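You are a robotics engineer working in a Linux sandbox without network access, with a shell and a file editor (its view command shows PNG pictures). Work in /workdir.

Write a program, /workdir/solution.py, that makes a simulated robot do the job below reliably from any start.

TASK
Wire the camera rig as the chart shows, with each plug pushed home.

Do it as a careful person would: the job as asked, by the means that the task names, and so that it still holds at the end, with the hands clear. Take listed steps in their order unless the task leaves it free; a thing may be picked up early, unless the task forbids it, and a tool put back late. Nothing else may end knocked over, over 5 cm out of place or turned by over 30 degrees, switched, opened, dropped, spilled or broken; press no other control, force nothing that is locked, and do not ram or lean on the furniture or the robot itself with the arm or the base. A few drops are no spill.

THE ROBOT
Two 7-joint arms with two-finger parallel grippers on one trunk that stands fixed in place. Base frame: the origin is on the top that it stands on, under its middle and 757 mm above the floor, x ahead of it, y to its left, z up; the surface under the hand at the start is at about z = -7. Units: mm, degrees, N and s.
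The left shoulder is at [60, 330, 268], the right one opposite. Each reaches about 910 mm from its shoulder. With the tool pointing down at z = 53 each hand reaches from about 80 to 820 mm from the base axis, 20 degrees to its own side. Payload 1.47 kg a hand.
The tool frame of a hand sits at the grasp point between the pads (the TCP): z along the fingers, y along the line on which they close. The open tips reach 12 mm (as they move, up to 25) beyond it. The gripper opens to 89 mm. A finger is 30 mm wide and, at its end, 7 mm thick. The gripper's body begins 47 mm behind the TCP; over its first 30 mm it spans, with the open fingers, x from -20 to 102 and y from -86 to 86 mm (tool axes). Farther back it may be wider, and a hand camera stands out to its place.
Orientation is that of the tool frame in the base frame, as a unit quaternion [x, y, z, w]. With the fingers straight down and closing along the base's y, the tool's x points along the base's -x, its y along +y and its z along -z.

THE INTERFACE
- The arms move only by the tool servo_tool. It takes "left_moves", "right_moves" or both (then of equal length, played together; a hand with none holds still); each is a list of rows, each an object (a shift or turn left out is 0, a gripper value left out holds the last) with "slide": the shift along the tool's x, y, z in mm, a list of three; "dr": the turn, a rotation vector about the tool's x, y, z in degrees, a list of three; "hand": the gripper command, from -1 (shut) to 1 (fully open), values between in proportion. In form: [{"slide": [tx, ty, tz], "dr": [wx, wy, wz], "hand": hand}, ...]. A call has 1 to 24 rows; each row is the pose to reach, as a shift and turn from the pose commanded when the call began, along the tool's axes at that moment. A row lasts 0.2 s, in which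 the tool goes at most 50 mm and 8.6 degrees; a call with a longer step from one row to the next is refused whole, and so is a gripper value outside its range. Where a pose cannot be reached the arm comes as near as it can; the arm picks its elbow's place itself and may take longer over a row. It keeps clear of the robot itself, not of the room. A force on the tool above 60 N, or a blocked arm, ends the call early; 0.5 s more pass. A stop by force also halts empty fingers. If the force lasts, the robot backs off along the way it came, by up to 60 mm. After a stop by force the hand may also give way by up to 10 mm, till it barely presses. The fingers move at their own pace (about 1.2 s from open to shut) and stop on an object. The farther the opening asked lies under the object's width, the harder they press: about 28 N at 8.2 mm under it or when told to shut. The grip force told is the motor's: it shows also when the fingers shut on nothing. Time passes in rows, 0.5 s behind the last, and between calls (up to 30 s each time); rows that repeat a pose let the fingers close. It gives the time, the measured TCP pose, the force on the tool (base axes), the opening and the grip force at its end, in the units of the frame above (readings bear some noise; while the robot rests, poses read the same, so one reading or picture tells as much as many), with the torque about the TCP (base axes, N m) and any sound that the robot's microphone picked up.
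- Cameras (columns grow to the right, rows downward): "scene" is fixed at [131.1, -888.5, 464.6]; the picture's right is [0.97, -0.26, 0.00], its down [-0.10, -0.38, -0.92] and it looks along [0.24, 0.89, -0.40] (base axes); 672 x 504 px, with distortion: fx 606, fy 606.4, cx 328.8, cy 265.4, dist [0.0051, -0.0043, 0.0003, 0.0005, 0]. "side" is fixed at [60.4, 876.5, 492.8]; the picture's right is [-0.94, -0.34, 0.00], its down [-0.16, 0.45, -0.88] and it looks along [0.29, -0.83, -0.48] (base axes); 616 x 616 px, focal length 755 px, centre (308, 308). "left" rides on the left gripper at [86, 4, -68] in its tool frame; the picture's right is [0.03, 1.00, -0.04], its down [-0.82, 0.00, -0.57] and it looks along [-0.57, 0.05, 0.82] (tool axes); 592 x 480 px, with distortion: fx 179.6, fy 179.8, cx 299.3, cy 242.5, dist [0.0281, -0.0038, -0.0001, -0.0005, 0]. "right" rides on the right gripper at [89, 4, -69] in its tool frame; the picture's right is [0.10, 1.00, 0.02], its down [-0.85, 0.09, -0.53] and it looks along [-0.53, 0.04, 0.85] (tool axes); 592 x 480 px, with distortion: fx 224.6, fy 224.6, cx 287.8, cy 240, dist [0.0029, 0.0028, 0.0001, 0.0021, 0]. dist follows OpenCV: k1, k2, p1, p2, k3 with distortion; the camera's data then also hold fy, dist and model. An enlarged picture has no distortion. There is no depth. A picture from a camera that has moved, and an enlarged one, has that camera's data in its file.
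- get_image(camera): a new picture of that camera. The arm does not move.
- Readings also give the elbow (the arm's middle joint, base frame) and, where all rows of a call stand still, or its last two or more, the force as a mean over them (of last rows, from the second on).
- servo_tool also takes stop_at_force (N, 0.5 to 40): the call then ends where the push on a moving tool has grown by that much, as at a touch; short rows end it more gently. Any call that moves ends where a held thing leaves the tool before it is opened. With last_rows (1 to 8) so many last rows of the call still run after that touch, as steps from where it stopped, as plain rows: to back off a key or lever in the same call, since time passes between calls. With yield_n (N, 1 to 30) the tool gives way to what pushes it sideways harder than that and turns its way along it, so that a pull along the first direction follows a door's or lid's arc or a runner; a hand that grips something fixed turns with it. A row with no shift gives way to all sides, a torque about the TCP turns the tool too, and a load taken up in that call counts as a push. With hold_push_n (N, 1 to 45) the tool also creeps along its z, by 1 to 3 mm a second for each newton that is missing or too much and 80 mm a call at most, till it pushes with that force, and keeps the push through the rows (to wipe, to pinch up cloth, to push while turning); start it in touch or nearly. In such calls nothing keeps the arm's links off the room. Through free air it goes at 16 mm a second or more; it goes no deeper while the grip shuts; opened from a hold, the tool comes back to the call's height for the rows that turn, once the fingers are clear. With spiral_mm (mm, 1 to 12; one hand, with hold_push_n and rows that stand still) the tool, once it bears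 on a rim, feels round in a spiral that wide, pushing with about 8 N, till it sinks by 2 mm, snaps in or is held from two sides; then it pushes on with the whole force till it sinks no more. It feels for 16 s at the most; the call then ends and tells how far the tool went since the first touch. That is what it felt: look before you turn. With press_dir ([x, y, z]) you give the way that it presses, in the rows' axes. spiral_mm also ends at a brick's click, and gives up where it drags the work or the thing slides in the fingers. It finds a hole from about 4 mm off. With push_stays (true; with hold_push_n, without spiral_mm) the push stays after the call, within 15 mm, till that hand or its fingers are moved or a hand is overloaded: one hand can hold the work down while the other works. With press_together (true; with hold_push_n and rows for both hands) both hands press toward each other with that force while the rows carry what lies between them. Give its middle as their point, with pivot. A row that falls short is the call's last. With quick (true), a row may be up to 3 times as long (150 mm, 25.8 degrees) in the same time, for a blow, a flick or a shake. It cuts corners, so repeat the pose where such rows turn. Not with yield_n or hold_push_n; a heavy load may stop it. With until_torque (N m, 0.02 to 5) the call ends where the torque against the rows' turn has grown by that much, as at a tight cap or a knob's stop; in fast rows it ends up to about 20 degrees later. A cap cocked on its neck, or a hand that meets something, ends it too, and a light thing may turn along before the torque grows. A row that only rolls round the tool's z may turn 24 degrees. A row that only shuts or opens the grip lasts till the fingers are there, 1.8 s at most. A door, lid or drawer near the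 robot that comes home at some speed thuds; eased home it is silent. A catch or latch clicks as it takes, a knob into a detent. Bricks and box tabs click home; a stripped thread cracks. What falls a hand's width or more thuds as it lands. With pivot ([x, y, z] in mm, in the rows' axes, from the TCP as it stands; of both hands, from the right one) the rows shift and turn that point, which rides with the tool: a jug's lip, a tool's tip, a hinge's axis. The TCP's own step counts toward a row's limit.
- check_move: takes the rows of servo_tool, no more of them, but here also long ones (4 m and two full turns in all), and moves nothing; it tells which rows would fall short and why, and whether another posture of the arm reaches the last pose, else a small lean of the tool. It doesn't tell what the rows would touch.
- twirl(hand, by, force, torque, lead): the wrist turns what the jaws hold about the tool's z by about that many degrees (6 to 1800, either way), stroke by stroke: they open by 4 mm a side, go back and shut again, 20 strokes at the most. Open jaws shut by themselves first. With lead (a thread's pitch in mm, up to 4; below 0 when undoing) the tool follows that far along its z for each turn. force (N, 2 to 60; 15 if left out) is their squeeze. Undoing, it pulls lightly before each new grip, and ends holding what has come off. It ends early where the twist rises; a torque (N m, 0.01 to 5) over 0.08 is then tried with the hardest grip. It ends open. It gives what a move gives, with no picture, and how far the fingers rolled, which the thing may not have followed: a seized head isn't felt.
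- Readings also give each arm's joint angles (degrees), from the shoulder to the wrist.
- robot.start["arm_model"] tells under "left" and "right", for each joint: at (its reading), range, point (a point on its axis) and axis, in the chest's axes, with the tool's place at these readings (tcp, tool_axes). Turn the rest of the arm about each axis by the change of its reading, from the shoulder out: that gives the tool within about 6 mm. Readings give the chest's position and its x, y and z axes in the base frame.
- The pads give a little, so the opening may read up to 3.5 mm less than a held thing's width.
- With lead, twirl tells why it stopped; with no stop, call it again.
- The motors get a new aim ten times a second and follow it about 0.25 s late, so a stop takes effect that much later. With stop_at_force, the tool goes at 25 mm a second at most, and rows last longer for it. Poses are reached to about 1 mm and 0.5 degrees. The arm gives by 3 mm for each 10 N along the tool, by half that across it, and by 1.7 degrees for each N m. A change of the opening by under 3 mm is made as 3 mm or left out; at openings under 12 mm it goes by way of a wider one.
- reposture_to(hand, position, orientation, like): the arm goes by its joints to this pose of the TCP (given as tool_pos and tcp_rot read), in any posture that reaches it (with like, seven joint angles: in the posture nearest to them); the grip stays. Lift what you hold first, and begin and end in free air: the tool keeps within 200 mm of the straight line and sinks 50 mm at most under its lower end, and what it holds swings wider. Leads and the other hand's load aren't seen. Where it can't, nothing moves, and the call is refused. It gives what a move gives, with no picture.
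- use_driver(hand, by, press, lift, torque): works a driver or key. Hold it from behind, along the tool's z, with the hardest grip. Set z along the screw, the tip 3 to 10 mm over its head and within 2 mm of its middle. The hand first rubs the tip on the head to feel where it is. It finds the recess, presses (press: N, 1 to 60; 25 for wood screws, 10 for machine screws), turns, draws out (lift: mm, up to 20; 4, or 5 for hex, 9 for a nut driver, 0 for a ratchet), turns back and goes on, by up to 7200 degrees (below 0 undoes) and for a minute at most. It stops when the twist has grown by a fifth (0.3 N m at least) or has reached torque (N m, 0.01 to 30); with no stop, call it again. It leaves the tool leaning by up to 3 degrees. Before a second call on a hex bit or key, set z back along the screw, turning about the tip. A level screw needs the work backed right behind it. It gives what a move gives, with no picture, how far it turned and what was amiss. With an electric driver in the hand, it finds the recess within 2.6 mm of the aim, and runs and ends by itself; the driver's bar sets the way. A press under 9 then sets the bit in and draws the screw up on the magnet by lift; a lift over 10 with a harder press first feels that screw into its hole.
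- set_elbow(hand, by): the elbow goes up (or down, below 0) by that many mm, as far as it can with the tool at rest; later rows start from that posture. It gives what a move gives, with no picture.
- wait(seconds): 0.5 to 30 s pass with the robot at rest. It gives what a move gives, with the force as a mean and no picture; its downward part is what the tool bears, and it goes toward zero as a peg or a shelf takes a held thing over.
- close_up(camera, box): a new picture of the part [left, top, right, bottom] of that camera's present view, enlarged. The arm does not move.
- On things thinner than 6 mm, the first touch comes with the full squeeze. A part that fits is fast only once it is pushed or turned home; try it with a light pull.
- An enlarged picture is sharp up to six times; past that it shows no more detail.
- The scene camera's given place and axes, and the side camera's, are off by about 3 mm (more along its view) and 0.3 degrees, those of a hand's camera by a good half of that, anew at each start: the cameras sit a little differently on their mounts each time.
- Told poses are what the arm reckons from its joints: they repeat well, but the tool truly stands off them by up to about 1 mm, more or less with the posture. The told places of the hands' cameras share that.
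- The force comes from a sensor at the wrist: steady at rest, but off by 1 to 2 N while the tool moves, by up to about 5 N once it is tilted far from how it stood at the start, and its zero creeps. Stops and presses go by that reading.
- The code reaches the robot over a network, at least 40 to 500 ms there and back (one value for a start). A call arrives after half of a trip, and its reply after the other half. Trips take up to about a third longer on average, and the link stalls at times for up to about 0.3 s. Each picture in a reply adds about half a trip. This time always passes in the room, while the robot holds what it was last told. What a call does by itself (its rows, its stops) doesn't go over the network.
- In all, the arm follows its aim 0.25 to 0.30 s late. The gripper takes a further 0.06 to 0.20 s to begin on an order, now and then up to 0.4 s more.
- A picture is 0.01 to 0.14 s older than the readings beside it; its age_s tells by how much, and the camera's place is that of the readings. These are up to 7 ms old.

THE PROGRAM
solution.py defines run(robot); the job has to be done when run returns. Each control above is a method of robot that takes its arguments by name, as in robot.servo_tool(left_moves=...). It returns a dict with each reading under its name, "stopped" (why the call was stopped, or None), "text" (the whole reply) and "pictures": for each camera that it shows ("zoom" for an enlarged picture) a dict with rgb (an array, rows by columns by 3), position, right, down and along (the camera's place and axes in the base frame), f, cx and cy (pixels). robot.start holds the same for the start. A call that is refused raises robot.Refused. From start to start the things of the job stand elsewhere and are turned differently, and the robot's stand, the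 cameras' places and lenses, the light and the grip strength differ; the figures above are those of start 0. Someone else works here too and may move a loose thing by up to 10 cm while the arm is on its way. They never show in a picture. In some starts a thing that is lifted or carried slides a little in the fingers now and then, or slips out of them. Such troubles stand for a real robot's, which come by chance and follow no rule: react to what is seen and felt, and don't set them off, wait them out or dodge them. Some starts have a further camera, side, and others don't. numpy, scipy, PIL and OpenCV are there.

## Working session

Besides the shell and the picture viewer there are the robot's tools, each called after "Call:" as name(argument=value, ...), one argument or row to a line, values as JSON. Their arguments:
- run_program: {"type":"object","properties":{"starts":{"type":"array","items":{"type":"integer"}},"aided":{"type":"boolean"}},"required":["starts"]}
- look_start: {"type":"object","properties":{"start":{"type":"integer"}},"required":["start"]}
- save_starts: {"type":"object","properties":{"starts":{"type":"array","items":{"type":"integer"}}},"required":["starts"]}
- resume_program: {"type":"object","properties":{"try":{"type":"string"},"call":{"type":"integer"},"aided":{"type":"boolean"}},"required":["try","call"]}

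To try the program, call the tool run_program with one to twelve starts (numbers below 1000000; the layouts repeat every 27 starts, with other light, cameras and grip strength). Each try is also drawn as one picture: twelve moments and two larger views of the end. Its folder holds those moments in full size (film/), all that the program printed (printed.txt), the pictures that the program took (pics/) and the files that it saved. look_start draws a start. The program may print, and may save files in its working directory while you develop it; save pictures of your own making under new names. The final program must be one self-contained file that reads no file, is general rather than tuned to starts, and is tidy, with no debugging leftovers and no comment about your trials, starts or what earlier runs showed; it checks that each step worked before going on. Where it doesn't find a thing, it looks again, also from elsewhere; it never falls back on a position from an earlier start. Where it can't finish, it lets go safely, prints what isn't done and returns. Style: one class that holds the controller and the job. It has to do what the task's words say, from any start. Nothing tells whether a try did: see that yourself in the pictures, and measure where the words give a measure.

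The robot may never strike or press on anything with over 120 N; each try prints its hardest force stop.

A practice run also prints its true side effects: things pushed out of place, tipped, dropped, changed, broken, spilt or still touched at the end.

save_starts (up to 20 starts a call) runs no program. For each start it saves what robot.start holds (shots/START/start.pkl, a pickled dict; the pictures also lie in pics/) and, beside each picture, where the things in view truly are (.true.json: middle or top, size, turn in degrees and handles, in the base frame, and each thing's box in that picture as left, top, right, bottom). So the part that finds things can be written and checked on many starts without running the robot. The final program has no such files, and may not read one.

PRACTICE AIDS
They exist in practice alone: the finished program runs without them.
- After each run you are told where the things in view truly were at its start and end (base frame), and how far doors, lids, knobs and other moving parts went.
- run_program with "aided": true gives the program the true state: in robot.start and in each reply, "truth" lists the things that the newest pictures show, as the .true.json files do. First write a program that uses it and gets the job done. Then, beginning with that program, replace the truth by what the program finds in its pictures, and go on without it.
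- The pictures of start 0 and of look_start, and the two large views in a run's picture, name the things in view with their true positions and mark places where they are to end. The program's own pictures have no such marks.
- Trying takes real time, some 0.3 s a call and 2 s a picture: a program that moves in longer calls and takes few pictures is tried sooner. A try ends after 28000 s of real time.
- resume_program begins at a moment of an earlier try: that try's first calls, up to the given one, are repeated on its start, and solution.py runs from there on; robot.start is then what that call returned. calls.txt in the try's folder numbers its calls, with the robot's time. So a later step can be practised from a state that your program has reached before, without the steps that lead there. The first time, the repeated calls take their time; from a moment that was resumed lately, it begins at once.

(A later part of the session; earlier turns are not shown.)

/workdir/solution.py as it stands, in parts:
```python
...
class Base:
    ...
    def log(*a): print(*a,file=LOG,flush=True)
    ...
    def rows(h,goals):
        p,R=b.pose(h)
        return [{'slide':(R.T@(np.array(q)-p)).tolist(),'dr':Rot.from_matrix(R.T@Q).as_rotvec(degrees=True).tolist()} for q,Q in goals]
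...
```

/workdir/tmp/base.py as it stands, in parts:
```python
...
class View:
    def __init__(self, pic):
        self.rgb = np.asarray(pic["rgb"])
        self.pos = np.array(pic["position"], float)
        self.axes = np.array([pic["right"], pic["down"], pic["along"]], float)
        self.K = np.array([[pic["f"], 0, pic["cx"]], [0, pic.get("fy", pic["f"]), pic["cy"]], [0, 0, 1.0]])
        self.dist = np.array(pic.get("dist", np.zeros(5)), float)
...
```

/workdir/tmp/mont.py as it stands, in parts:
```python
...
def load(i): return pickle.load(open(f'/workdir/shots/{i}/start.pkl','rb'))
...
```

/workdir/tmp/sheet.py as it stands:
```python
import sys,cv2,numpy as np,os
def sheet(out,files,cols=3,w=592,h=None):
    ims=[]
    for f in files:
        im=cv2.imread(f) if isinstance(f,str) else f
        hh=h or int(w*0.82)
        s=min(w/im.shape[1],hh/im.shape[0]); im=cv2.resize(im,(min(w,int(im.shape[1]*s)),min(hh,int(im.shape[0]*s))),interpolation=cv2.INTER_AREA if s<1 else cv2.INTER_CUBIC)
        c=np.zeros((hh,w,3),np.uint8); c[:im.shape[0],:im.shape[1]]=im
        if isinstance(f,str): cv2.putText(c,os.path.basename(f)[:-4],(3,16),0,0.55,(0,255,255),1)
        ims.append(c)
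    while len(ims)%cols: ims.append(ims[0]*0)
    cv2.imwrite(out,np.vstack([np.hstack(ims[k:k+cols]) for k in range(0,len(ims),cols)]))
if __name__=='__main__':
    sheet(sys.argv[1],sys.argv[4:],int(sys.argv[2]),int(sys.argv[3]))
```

View /workdir/tmp/a.png

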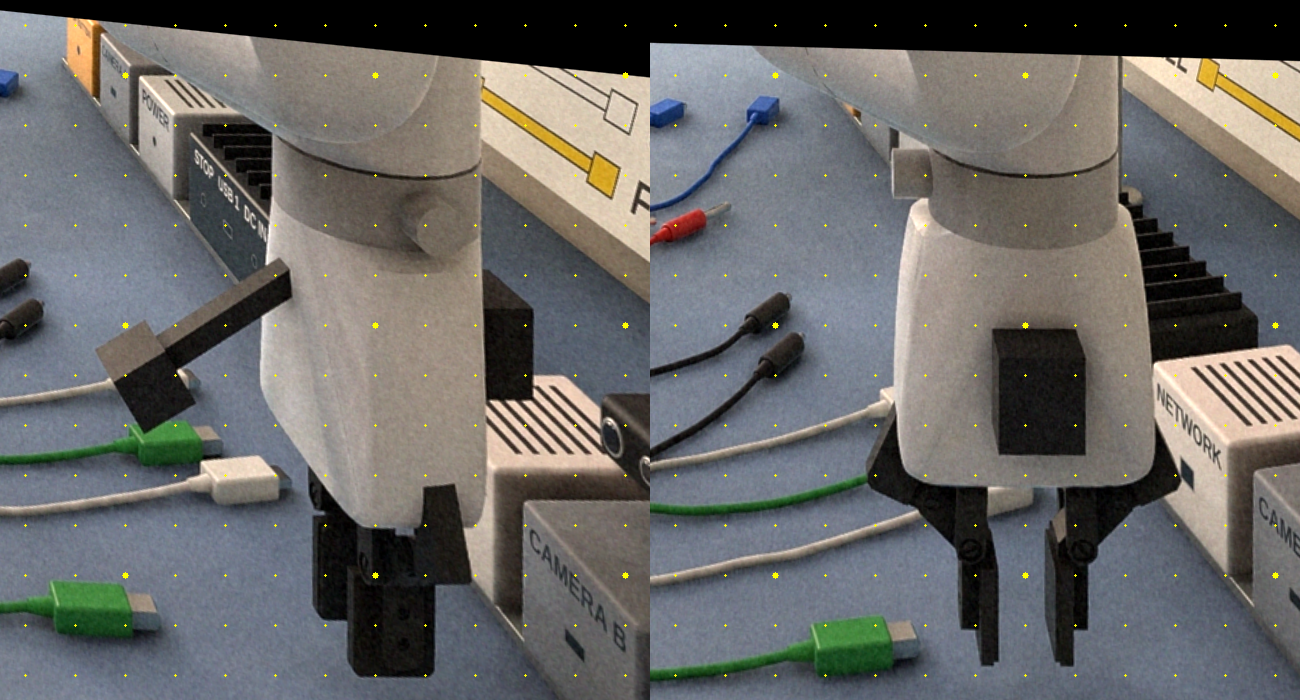

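```bash
mkdir -p /workdir/src && cd /workdir && cat > src/a_vision.py <<'E'
"""Wires the camera rig: six leads, each from its device to its socket on the controller.

The hand cameras find the rig, its sockets and the loose plugs. Each plug is taken from above,
measured in the fingers, felt into its socket and pushed till it snaps; then it is looked at.
Lengths are in mm, angles in degrees and forces in N. The rig's frame has its origin on the mat
under the middle of the controller's face, x into the rig and y to the left.
"""

from types import SimpleNamespace as Record

import cv2
import numpy as np
from scipy import ndimage
from scipy.optimize import least_squares
from scipy.spatial.transform import Rotation

# The robot.
HANDS = ("left", "right")
SIDE = {"left": 1, "right": -1}
OTHER = {"left": "right", "right": "left"}
SHOULDER = {"left": np.array([60.0, 330.0]), "right": np.array([60.0, -330.0])}
FINGERS_DOWN = np.diag([-1.0, 1.0, -1.0])
FULL_OPENING = 89.0
TIP_REACH = 25.0
FINGER_WIDTH, FINGER_THICKNESS = 31.0, 7.0
UP = np.array([0.0, 0.0, 1.0])

# The parts at their nominal size; all of them share one scale, which is measured.
BODY_LENGTH, BOOT_LENGTH, BODY_HEIGHT, CORD = 32.0, 10.3, 12.5, 4.0
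JACK = Record(round=True, width=12.6, pin=29.2, hole=(7.1, 7.1))
USB = Record(round=False, width=18.0, pin=9.0, hole=(12.75, 5.25))
BARREL = Record(round=True, width=12.6, pin=9.5, hole=(6.25, 6.25))
NETWORK = Record(round=False, width=18.0, pin=13.0, hole=(12.45, 8.75))
SMALL_JACK = Record(round=True, width=12.6, pin=13.5, hole=(4.25, 4.25))
PLUGS = {"red": JACK, "blue": USB, "black": BARREL, "green": NETWORK, "white": USB, "yellow": SMALL_JACK}

# The rig from left to right, which is the chart from top to bottom.
SOCKET_KINDS = (JACK, USB, BARREL, NETWORK, USB, SMALL_JACK)
DEVICE_NAMES = ("STOP BUTTON", "CAMERA A", "POWER", "NETWORK", "CAMERA B", "LOAD CELL")
PORT_NAMES = ("STOP", "USB 1", "DC IN", "LAN", "USB 2", "FORCE")
DEVICE_PLACES = np.array([390.0, 295.0, 200.0, -200.0, -295.0, -390.0])
PORT_PLACES = np.array([105.0, 63.0, 21.0, -21.0, -63.0, -105.0])
SOCKET_HEIGHT = 33.0


# ---------------------------------------------------------------------------------- geometry

def turn(yaw, pitch=0.0):
    """Axes with x toward the heading yaw, nose up by pitch."""
    return Rotation.from_euler("ZY", [yaw, -pitch], degrees=True).as_matrix()


def attitude(yaw, pitch=0.0):
    """Tool axes with the fingers down and the camera behind them, looking toward yaw."""
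    return turn(yaw, pitch) @ FINGERS_DOWN


def heading(vector):
    return float(np.degrees(np.arctan2(vector[1], vector[0])))


def wrap(angle, middle=0.0):
    return (angle - middle + 180.0) % 360.0 - 180.0 + middle


def ramp(value, zero, one):
    return np.clip((value - zero) / (one - zero), 0.0, 1.0)


def lattice(*axes):
    """Every combination of the values given for each axis, as rows."""
    return np.stack(np.meshgrid(*axes, indexing="ij"), -1).reshape(-1, len(axes)).astype(float)


def span(reach, step):
    return np.arange(-reach, reach + step / 2, step)


def intersect(rays):
    """The point nearest to rays that are given as (origin, point on the ray)."""
    matrix, vector = np.zeros((3, 3)), np.zeros(3)
    for origin, point in rays:
        way = (point - origin) / np.linalg.norm(point - origin)
        across = np.eye(3) - np.outer(way, way)
        matrix += across
        vector += across @ origin
    return np.linalg.solve(matrix, vector)


# ----------------------------------------------------------------------------------- cameras

def make_view(picture, tcp, tool):
    """A hand camera's picture with its lens, its pose and the tool's pose."""
    return Record(
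        rgb=np.asarray(picture["rgb"]),
        position=np.array(picture["position"], float),
        axes=np.array([picture["right"], picture["down"], picture["along"]], float),
        focal=np.array([picture["f"], picture.get("fy", picture["f"])], float),
        centre=np.array([picture["cx"], picture["cy"]], float),
        dist=np.array(picture.get("dist", np.zeros(5)), float),
        tcp=tcp,
        tool=tool,
    )


def remount(view, error):
    """The view with its camera shifted and turned by six numbers in the tool's axes."""
    fixed = Record(**vars(view))
    fixed.position = view.position + view.tool @ error[:3]
    fixed.axes = view.axes @ Rotation.from_rotvec(view.tool @ error[3:], degrees=True).as_matrix().T
    return fixed


def project(view, points):
    local = (np.asarray(points, float) - view.position) @ view.axes.T
    flat = np.clip(local[..., :2] / np.maximum(local[..., 2:], 1e-3), -2.2, 2.2)
    if view.dist.any():
        k1, k2, p1, p2, k3 = view.dist
        x, y = flat[..., 0], flat[..., 1]
        r = np.minimum(x * x + y * y, 5.0)
        gain = 1 + r * (k1 + r * (k2 + r * k3))
        flat = np.stack([x * gain + 2 * p1 * x * y + p2 * (r + 2 * x * x),
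                         y * gain + p1 * (r + 2 * y * y) + 2 * p2 * x * y], -1)
    return flat * view.focal + view.centre


def read(image, pixels):
    """The values of a one-channel image at (column, row) positions."""
    return ndimage.map_coordinates(image, [pixels[..., 1], pixels[..., 0]], order=1, mode="nearest")


def rectify(view, points):
    """The colours at a grid of points, and which of the points show above the finger tips."""
    pixels = project(view, points).astype(np.float32)
    height, width = view.rgb.shape[:2]
    seen = np.all((pixels > 1) & (pixels < [width - 2, height - 2]), axis=-1)
    rays = (points - view.position) @ view.tool
    eye = (view.position - view.tcp) @ view.tool
    seen &= rays[..., 0] * (TIP_REACH + 2 - eye[2]) > (FINGER_WIDTH / 2 + 2 - eye[0]) * rays[..., 2]
    return cv2.remap(view.rgb.astype(np.float32), pixels[..., 0], pixels[..., 1], cv2.INTER_LINEAR), seen


def mount_error(view, opening):
    """How far the camera is off its given pose, from the open fingers' outline; None if unclear."""
    edges = []
    for side in (-1, 1):
        pad = side * opening / 2
        edges += [([15.0, pad + side * 7.1, z], [0, side, 0], [0, 0, 1]) for z in np.linspace(-3, 7, 8)]
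        edges += [([15.0, pad + side * y, 9.66], [0, 0, 1], [0, 1, 0]) for y in np.linspace(3.6, 6, 5)]
        edges += [([x, pad, 10.65], [0, -side, 0], [1, 0, 0]) for x in np.linspace(-9, 9, 10)]
        edges += [([-15.47, pad, z], [0, -side, 0], [0, 0, 1]) for z in np.linspace(-14, 4, 8)]
    points, outward, along = (np.array(part, float) @ view.tool.T for part in zip(*edges))
    points += view.tcp
    light = cv2.GaussianBlur(view.rgb.astype(np.float32).mean(-1) + 20, (0, 0), 0.7)

    shifts = lattice(*[span(6.75, 0.75)] * 3)
    moved = points - (shifts @ view.tool.T)[:, None]
    ratio = read(light, project(view, moved + 0.8 * outward)) / read(light, project(view, moved - 0.8 * outward))
    error = np.r_[shifts[np.minimum(np.log(ratio), 0.7).mean(1).argmax()], 0, 0, 0]

    def misfit(trial, found, normal):
        off = ((project(remount(view, trial), points) - found) * normal).sum(1)
        return np.r_[off / 0.4, trial[:3] / 2.0, trial[3:] / 0.2]

    for reach in (1.5, 0.8):
        fixed, steps = remount(view, error), span(reach, 0.05)
        profiles = read(light, project(fixed, points[:, None] + steps[:, None] * outward[:, None]))
        slope = ndimage.gaussian_filter1d(profiles, 3, axis=1, order=1, mode="nearest")
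        found = project(fixed, points + steps[slope.argmax(1), None] * outward)
        normal = (project(fixed, points + along) - project(fixed, points))[:, ::-1] * [1, -1]
        normal /= np.linalg.norm(normal, axis=1, keepdims=True)
        fit = least_squares(misfit, error, loss="soft_l1", args=(found, normal))
        error = fit.x
    return error if np.percentile(np.abs(fit.fun[:-6]), 70) < 1.5 else None


# ------------------------------------------------------------------------------------ the rig

def rough_rig(views):
    """Finds the dark controller between two pale devices from above: (score, face's middle, yaw)."""
    step, best = 3.0, (-np.inf, None, None)
    ahead, left = np.meshgrid(np.arange(270, 750, step), np.arange(-620, 620, step), indexing="ij")

    def patch(image, depth, offset, half_depth, half_width):
        mean = cv2.blur(image, (int(2 * half_width / step) | 1, int(2 * half_depth / step) | 1))
        return np.roll(mean, (-round(depth / step), -round(offset / step)), (0, 1))

    for yaw in span(24, 1.0):
        points = np.stack([ahead, left, np.full_like(ahead, 63.0)], -1) @ turn(yaw).T
        total, count = np.zeros(ahead.shape, np.float32), np.zeros(ahead.shape, np.float32)
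        for view in views:
            colours, seen = rectify(view, points)
            light = np.log(colours.mean(-1) + 5)
            total += (light - np.median(light[seen])) * seen
            count += seen
        light = total / np.maximum(count, 1)
        score = 0.3 * (patch(light, -35, 0, 10, 130) + patch(light, 85, 0, 10, 130)) - patch(light, 33, 0, 33, 128)
        for place in DEVICE_PLACES[2:4]:
            score += 0.3 * patch(light, 35, place, 35, 37) - 0.1 * patch(light, 85, place, 10, 37)
        score, points = score[15:-35, 90:-90], points[15:-35, 90:-90]
        at = np.unravel_index(score.argmax(), score.shape)
        if score[at] > best[0]:
            best = (float(score[at]), points[at] * [1, 1, 0], float(yaw))
    return best


def socket_match(view, middle, axes, kind, dark_face, reach, step):
    """How well a socket's hole and rim match at each place on the face within reach (across, up)."""
    margin = [int((size / 2 + 3.6) / step) for size in kind.hole]
    y, z = np.meshgrid(*[np.arange(-n, n + 1) * step for n in margin])
    if kind.round:
        outside = np.hypot(y, z) - kind.hole[0] / 2
    else:
        outside = np.maximum(np.abs(y) - kind.hole[0] / 2, np.abs(z) - kind.hole[1] / 2)
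    rim, face = (0.5 + 0.5 * np.tanh((outside - edge) / 0.35) for edge in (0.0, 0.7))
    y, z = np.meshgrid(*[np.arange(-n - round(r / step), n + round(r / step) + 1) * step
                         for n, r in zip(margin, reach)])
    colours, _ = rectify(view, middle + np.stack([0 * y, y, z], -1) @ axes.T)
    image, pattern = (colours.mean(-1), rim - 0.85 * face) if dark_face else (colours.max(-1), rim + 0.15 * face)
    return cv2.matchTemplate(image, pattern.astype(np.float32), cv2.TM_CCOEFF_NORMED)


def find_socket(view, guess, axes, kind, dark_face, reach):
    """The socket's middle on the face through guess, and how well it matches. axes bear the scale."""
    step = 0.1 if reach < 5 else 0.2
    match = socket_match(view, guess, axes, kind, dark_face, (reach, reach), step)
    row, column = np.unravel_index(match.argmax(), match.shape)
    offset = np.array([0, column - match.shape[1] // 2, row - match.shape[0] // 2]) * step
    return guess + axes @ offset, float(match.max())


def find_port_row(view, middle, axes):
    """Rough places of the controller's six sockets on a face that is only roughly known."""
    step = 0.4
    matches = [cv2.dilate(socket_match(view, middle, axes, kind, True, (160, 36), step), np.ones((5, 5)))
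               for kind in SOCKET_KINDS]
    best, places = -np.inf, None
    for stretch, slant in lattice(1 + span(0.14, 0.01), span(0.05, 0.01)):
        offsets = np.outer(PORT_PLACES, [0, stretch, slant])
        total = sum(np.roll(match, (-round(z / step), -round(y / step)), (0, 1))
                    for match, (_, y, z) in zip(matches, offsets))
        if total.max() > best:
            best = total.max()
            row, column = np.unravel_index(total.argmax(), total.shape)
            places = offsets + np.array([0, column - total.shape[1] // 2, row - total.shape[0] // 2]) * step
    return middle + places @ axes.T


def fit_ports(views, origin, yaw):
    """Triangulates the controller's sockets: their places, the rig's yaw and scale; None if unclear."""
    scale = 1.0
    guesses = [find_port_row(view, origin + SOCKET_HEIGHT * UP, turn(yaw)) for view in views]
    for _ in range(3):
        found = [[find_socket(view, place, turn(yaw) * scale, kind, True, 3.0)
                  for place, kind in zip(places, SOCKET_KINDS)] for view, places in zip(views, guesses)]
        points = np.array([intersect([(view.position, row[k][0]) for view, row in zip(views, found)])
                           for k in range(len(SOCKET_KINDS))])
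        middle = points.mean(0)
        line = PORT_PLACES @ (points - middle) / (PORT_PLACES @ PORT_PLACES)
        scale, yaw = float(np.linalg.norm(line)), heading(line) - 90.0
        guesses = [middle + np.outer(PORT_PLACES, line)] * len(views)
    quality = np.median([match for row in found for _, match in row])
    if quality < 0.6 or np.abs(points - guesses[0]).max() > 1.0 or abs(scale - 1) > 0.1:
        return None
    return Record(places=guesses[0], yaw=yaw, scale=scale)


def fit_device_socket(views, guess, axes, kind):
    """Triangulates a device's socket near guess; None if unclear."""
    found = [find_socket(view, guess, axes, kind, False, 8.0) for view in views]
    place = intersect([(view.position, point) for view, (point, _) in zip(views, found)])
    return place if min(match for _, match in found) > 0.45 and np.linalg.norm(place - guess) < 7 else None


# ---------------------------------------------------------------------------------- the leads

def tints(rgb, mat):
    """For each lead, a number that is about 0 for the mat's colour and about 1 for the lead's."""
    r, g, b = np.moveaxis(np.log((rgb + 8.0) / (mat + 8.0)), -1, 0)
    light = (r + g + b) / 3
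    return {
        "red": (r - g - 0.55 * np.maximum(g - b, 0)) / 0.85,
        "yellow": (np.minimum(r, g) - b - 0.5 * np.abs(r - g)) / 0.9,
        "green": (g - np.maximum(r, b)) / 0.36,
        "blue": (b - (r + g) / 2) / 0.48,
        "white": (light + 0.6 * np.minimum(r - b, 0.35) - 1.5 * np.maximum(r - b - 0.6, 0)) / 0.56,
        "black": (-np.maximum(np.maximum(r, g), b) + 0.7 * np.clip(r - b, -0.3, 0.25)
                  - 1.5 * np.maximum(np.maximum(np.abs(r - g - 0.15), np.abs(g - b - 0.12)) - 0.25, 0)) / 0.95,
    }


def make_plan(view, origin, yaw, depth, across, step, is_mat):
    """A view from straight above of the level through origin, with each lead's share of each cell."""
    x, y = np.meshgrid(np.arange(*depth, step), np.arange(*across, step))
    axes = turn(yaw)
    points = origin + np.stack([x, y, 0 * x], -1) @ axes.T
    colours, seen = rectify(view, points)
    seen &= is_mat(points)
    if seen.any():
        colours[~seen] = np.median(colours[seen], axis=0)
    small = cv2.resize(colours, None, fx=step / 3, fy=step / 3, interpolation=cv2.INTER_AREA)
    small = cv2.medianBlur(np.pad(small, ((15, 15), (15, 15), (0, 0)), "reflect").astype(np.uint8), 31)
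    mat = cv2.resize(cv2.blur(small.astype(np.float32), (5, 5))[15:-15, 15:-15], x.shape[::-1])
    shares = {name: (ramp(tint, 0.3, 0.7) * seen).astype(np.float32)
              for name, tint in tints(cv2.GaussianBlur(colours, (0, 0), 0.6), mat).items()}
    return Record(corner=points[0, 0], axes=axes, step=step, points=points, seen=seen, shares=shares, rgb=colours)


def cells(plan, points):
    """(column, row) in a plan of points in the base frame."""
    return (points[..., :2] - plan.corner[:2]) @ plan.axes[:2, :2] / plan.step


def placed(poses, outline):
    """The points of an outline (ahead, left) at each of the poses (x, y, heading)."""
    angle = np.radians(poses[:, 2:3])
    cos, sin = np.cos(angle), np.sin(angle)
    return np.stack([poses[:, 0:1] + cos * outline[:, 0] - sin * outline[:, 1],
                     poses[:, 1:2] + sin * outline[:, 0] + cos * outline[:, 1]], -1)


def plug_pattern(kind, scale):
    """Points round a plug's middle, and weights that add up to about 1.3 where it lies."""
    half, side = BODY_LENGTH / 2, kind.width / 2
    parts = [
        (lattice(np.linspace(1 - half, half - 1, 11), np.linspace(0.9 - side, side - 0.9, 5)), 1.0),
        (lattice(-half - np.arange(2, 17, 2), [-1, 1]), 0.35),
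        (lattice(np.linspace(2 - half, half - 2, 8), [-side - 1.3, side + 1.3]), -0.3),
        (lattice([-half - 2, -half - 6], [-side + 0.3, side - 0.3]), -0.15),
        (lattice([half + 1.5, half + 3.5, half + 7], [-4, -1.3, 1.3, 4]), -0.4),
    ]
    weights = np.concatenate([np.full(len(points), weight / len(points)) for points, weight in parts])
    return np.concatenate([points for points, _ in parts]) * scale, weights


def find_plugs(plan, colour, scale):
    """The plugs of that colour in a plan, best first, each with its body's middle and its heading."""
    share = plan.shares[colour]
    outline, weights = plug_pattern(PLUGS[colour], scale)

    def scores(poses):
        return read(share, cells(plan, placed(poses, outline))) @ weights

    stride = max(1, round(2.0 / plan.step))
    bulk = cv2.GaussianBlur(share, (0, 0), 5.0 / plan.step)[::stride, ::stride]
    seeds = plan.points[::stride, ::stride][bulk > 0.38][:, :2]
    if not len(seeds):
        return []
    angles = np.arange(0.0, 360.0, 10.0)
    table = np.array([scores(np.c_[seeds, np.full(len(seeds), angle)]) for angle in angles])
    rough, angles, plugs = table.max(0), angles[table.argmax(0)], []
    while rough.max() > 0.55 and len(plugs) < 5:
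        pose = np.r_[seeds[rough.argmax()], angles[rough.argmax()]]
        for step in (1.0, 0.5, 0.25):
            trials = pose + lattice(span(2 * step, step), span(2 * step, step), span(6 * step, 2 * step))
            fits = scores(trials)
            pose = trials[fits > fits.max() - 0.004].mean(0)
        rough[np.linalg.norm(seeds - seeds[rough.argmax()], axis=1) < 4] = 0
        local = (seeds - pose[:2]) @ turn(pose[2])[:2, :2]
        rough[(np.abs(local[:, 0]) < 24) & (np.abs(local[:, 1]) < PLUGS[colour].width / 2 + 2)] = 0
        plugs.append(Record(colour=colour, middle=np.r_[pose[:2], plan.corner[2]], yaw=wrap(pose[2]),
                            score=float(fits.max())))
    return sorted((plug for plug in plugs if plug.score > 0.7), key=lambda plug: -plug.score)
E
cat > tmp/dev.py <<'E'
import sys,time,glob,os,pickle,json; sys.path.insert(0,'/workdir/tmp'); sys.path.insert(0,'/workdir/src')
import numpy as np, cv2
from sheet import sheet
np.set_printoptions(precision=2,suppress=True,linewidth=200)
for f in sorted(glob.glob('/workdir/src/[a-c]_*.py')): exec(compile(open(f).read(),f,'exec'))
BGR={'red':(0,0,255),'blue':(255,80,0),'black':(200,0,200),'green':(0,220,0),'white':(255,255,255),'yellow':(0,230,255)}
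def old(e):
    v=e['view']; return Record(rgb=v['rgb'],position=v['pos'],axes=v['axes'],focal=np.diag(v['K'])[:2],centre=v['K'][:2,2],dist=v['dist'],tcp=e['pose'][0],tool=e['pose'][1])
def olddata(run): return pickle.load(open(run+'/data.pkl','rb'))
def up(im): return np.ascontiguousarray(im.transpose(1,0,2)[::-1,::-1])
def drawplan(plan,plugs=(),labels=False):
    im=np.clip(plan.rgb[:,:,::-1]*(110/plan.rgb.mean()),0,255).astype(np.uint8).copy()
    if labels:
        im=np.clip(sum(plan.shares[c][...,None]*np.array(BGR[c]) for c in BGR)+40*plan.seen[...,None],0,255).astype(np.uint8).copy()
    for p in plugs:
        k=PLUGS[p.colour]; w=k.width/2
        o=np.array([[16+k.pin,0],[16,0],[16,w],[-16,w],[-16,-w],[16,-w],[16,0]])
        q=cells(plan,placed(np.array([[*p.middle[:2],p.yaw]]),o))[0]
        cv2.polylines(im,[(q*16).astype(np.int32)],False,(255,255,0),1,cv2.LINE_AA,4)
    return im
E
cat > tmp/t10.py <<'E'
exec(open('/workdir/tmp/dev.py').read())
ims=[];ims2=[]
for run in sorted(glob.glob('/workdir/runs/004*')):
    d=olddata(run); D=d['D']; o,yaw=D[2]['rig']
    X={e['hand']:mount_error(old(e),e['width']) for e in D if e['tag']=='fing'}
    print({h:x is None for h,x in X.items()}); X={h:np.zeros(6) if x is None else x for h,x in X.items()}
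    t=time.time(); F=fit_ports([remount(old(e),X['left']) for e in D if e['tag']=='ctl' and e['hand']=='left'],o,yaw); o=F.places.mean(0)-33*UP; yaw=F.yaw
    def is_mat(p): return (((p-o)@turn(yaw))[...,0]<-3)&((p[...,0]>150)|((abs(abs(p[...,1])-330)>90)&(p[...,0]>70)))
    for e in D:
        v=remount(old(e),X[e['hand']])
        if e['tag']=='over':
            t=time.time()
            plan=make_plan(v,o+6.3*UP,yaw,(-400,0),(-150,560) if e['hand']=='left' else (-560,150),1.0,is_mat)
            P=[p for c in PLUGS for p in find_plugs(plan,c,F.scale)]
            print(run[-1],round(time.time()-t,1),' '.join(f'{p.colour[:3]} {p.score:.2f}' for p in P))
            if e['hand']=='right': ims+=[up(drawplan(plan,P)),up(drawplan(plan,(),True))]
        if e['tag']=='plug':
            T=e['truth']; c=T['name'].split()[0]; m=np.array(T['centre'])+turn(T['yaw']+90)[:,0]*F.scale*(10.3-PLUGS[c].pin)/2; m[2]=o[2]+6.3
            plan=make_plan(v,m,yaw,(-55,55),(-55,55),0.5,is_mat)
            P=[p for k in PLUGS for p in find_plugs(plan,k,F.scale)]
            p=min((p for p in P if p.colour==c),key=lambda p:np.linalg.norm(p.middle-m))
            print('   ',c[:3],((p.middle-m)@turn(p.yaw))[:2].round(1),round(wrap(p.yaw-T['yaw']-90)),round(p.score,2),end='')
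            if c in('black','white') and len(ims2)<48: ims2+=[up(drawplan(plan,P)),up(drawplan(plan,(),True))]
    print()
sheet('/workdir/tmp/a.png',ims,4,480,272); sheet('/workdir/tmp/b.png',ims2,12,160,160)
cv2.imwrite('/workdir/tmp/a.png',np.vstack([cv2.imread('/workdir/tmp/a.png'),cv2.imread('/workdir/tmp/b.png')]))
E
python3 tmp/t10.py
```

```text
{'left': False, 'right': False}
0 0.3 red 1.23 red 1.22 red 0.82 red 0.79 blu 1.20 blu 0.76 bla 1.12 bla 1.08 bla 0.76 gre 1.07 gre 1.06 gre 0.85 gre 0.72 whi 1.05 whi 1.04 whi 0.91
0 0.3 red 0.81 red 0.72 bla 1.03 bla 1.02 bla 0.83 bla 0.80 bla 0.74 gre 1.27 gre 1.23 gre 0.79 gre 0.76 whi 1.30 whi 1.02 whi 0.81 yel 0.98 yel 0.76
    red [2.2 0.2] 0 1.35    red [ 1.8 -0.4] 0 1.35    blu [ 1.4 -0.3] 0 1.34    blu [ 0.5 -1. ] 0 1.31    bla [ 0.6 -1.1] 0 1.05    bla [ 1.1 -1.1] 0 1.02    gre [ 2.9 -0.7] 0 1.35    gre [ 3.1 -0.5] 0 1.35    whi [ 9.  -1.4] 2 1.18    whi [ 3.5 -0.6] -1 1.22
{'left': False, 'right': False}
1 0.4 red 1.26 red 1.24 red 0.89 red 0.87 blu 1.26 blu 1.20 blu 0.80 blu 0.80 blu 0.74 bla 1.23 bla 1.17 bla 1.00 bla 0.75 bla 0.72 gre 1.06 gre 1.02 whi 1.20 whi 1.09 whi 1.07 whi 0.85 whi 0.82
1 0.3 red 1.13 red 0.95 red 0.84 bla 1.14 bla 1.13 bla 1.03 bla 0.79 bla 0.74 gre 1.23 gre 1.20 gre 0.80 gre 0.78 gre 0.76 whi 1.23 whi 1.22 yel 1.15 yel 1.07 yel 0.80
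    red [ 1.4 -0.6] 0 1.35    red [ 1.5 -0.6] 0 1.35    blu [ 0.8 -1. ] -1 1.27    blu [ 1.2 -0.5] -1 1.32    bla [ 2.6 -1.8] -2 1.2    bla [ 1.6 -2. ] -2 1.08    gre [ 1.6 -0.1] 0 1.35    gre [ 1.9 -0.7] 0 1.34    whi [1.7 0.8] 0 1.34    whi [1.7 1.2] 1 1.35
{'left': False, 'right': False}
2 0.3 red 1.15 red 1.06 red 0.87 red 0.87 blu 1.19 blu 1.16 blu 0.83 blu 0.76 blu 0.75 bla 1.17 bla 0.88 gre 0.84 gre 0.72 gre 0.70 whi 1.11 whi 1.07 whi 1.05 whi 0.95 whi 0.71 yel 0.78 yel 0.73
2 0.2 bla 1.16 bla 0.95 bla 0.83 bla 0.77 bla 0.72 gre 1.25 gre 1.22 gre 0.79 gre 0.76 whi 1.28 whi 1.28 whi 0.82 whi 0.77 yel 0.86 yel 0.83
    red [2.8 0.3] 0 1.35    red [2.7 0.9] 0 1.35    blu [ 2.8 -1. ] -1 1.35    blu [ 2.6 -0.3] 0 1.35    bla [ 3.6 -1.4] -2 1.09    bla [2.1 0.2] 1 1.32    gre [1.8 0.8] 0 1.35    gre [1.5 1.8] 0 1.35    whi [6.2 0.6] -2 1.18    whi [3.2 0.4] 0 1.24
{'left': False, 'right': False}
3 0.2 blu 1.24 blu 1.21 blu 0.77 blu 0.77 bla 1.08 bla 0.81 bla 0.75 bla 0.71 bla 0.71 gre 0.72 whi 1.16 whi 1.14 whi 0.71
3 0.2 red 1.06 red 0.86 bla 1.22 bla 0.80 gre 1.24 gre 1.22 gre 0.77 gre 0.72 whi 1.17 whi 1.10 yel 0.89 yel 0.84
    red [1.1 0.5] 0 1.35    red [ 1.6 -0.3] 0 1.35    blu [ 0.7 -1. ] 0 1.34    blu [ 1.3 -0.9] 0 1.34    bla [6.5 0.1] -2 1.13    bla [ 2.2 -0.7] -1 1.23    gre [ 1.9 -0. ] 1 1.35    gre [1.9 0.8] 1 1.32    whi [1.6 0.2] 0 1.35    whi [ 2.  -0.4] 0 1.35
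{'left': False, 'right': False}
4 0.4 red 1.27 red 1.25 red 0.86 red 0.86 blu 1.25 blu 0.98 blu 0.81 blu 0.74 bla 1.20 bla 1.12 bla 1.00 bla 0.90 bla 0.72 gre 1.12 gre 1.06 gre 0.94 gre 0.80 gre 0.79 whi 1.15 whi 1.12 whi 1.06 whi 0.98 whi 0.77
4 0.4 red 1.11 red 0.96 red 0.88 red 0.70 bla 1.15 bla 1.08 bla 0.84 bla 0.73 bla 0.72 gre 1.25 gre 1.16 gre 0.89 gre 0.79 gre 0.79 whi 1.29 whi 1.26 whi 0.78 whi 0.77 yel 1.26 yel 1.24 yel 0.86 yel 0.85
    red [2.  0.1] 0 1.35    red [ 2.5 -0.7] 0 1.35    blu [0.8 2.7] 0 1.33    blu [1.1 1.8] 0 1.35    bla [ 2.7 -0.4] -1 1.25    bla [3.5 0.6] -1 1.26    gre [ 2.1 -0.2] 0 1.35    gre [ 2.4 -0.6] 0 1.35    whi [ 1.6 -0.8] 0 1.31    whi [ 1.7 -0.5] 0 1.3
{'left': False, 'right': False}
6 0.3 red 1.27 red 1.24 red 0.86 red 0.85 blu 1.24 blu 1.07 blu 0.79 blu 0.71 bla 1.10 bla 1.03 bla 0.94 bla 0.83 bla 0.81 gre 1.08 gre 0.99 whi 1.21 whi 1.08 whi 1.04 whi 0.76 whi 0.74
6 0.3 bla 1.04 bla 1.02 bla 0.92 bla 0.80 bla 0.78 gre 1.28 gre 1.27 gre 0.80 gre 0.78 whi 1.26 whi 1.17 whi 0.78 yel 1.08 yel 1.03 yel 0.76
    red [ 1.5 -0.6] 0 1.35    red [ 1.1 -0.9] 0 1.35    blu [ 1.4 -0.1] 0 1.35    blu [ 1.3 -0.6] -1 1.34    bla [ 1.  -1.1] 1 1.17    bla [ 1.3 -1.2] -1 1.14    gre [1.7 0.7] 1 1.35    gre [ 1.8 -1. ] -1 1.35    whi [1.6 0.2] 0 1.27    whi [1.2 0.5] 0 1.2
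```

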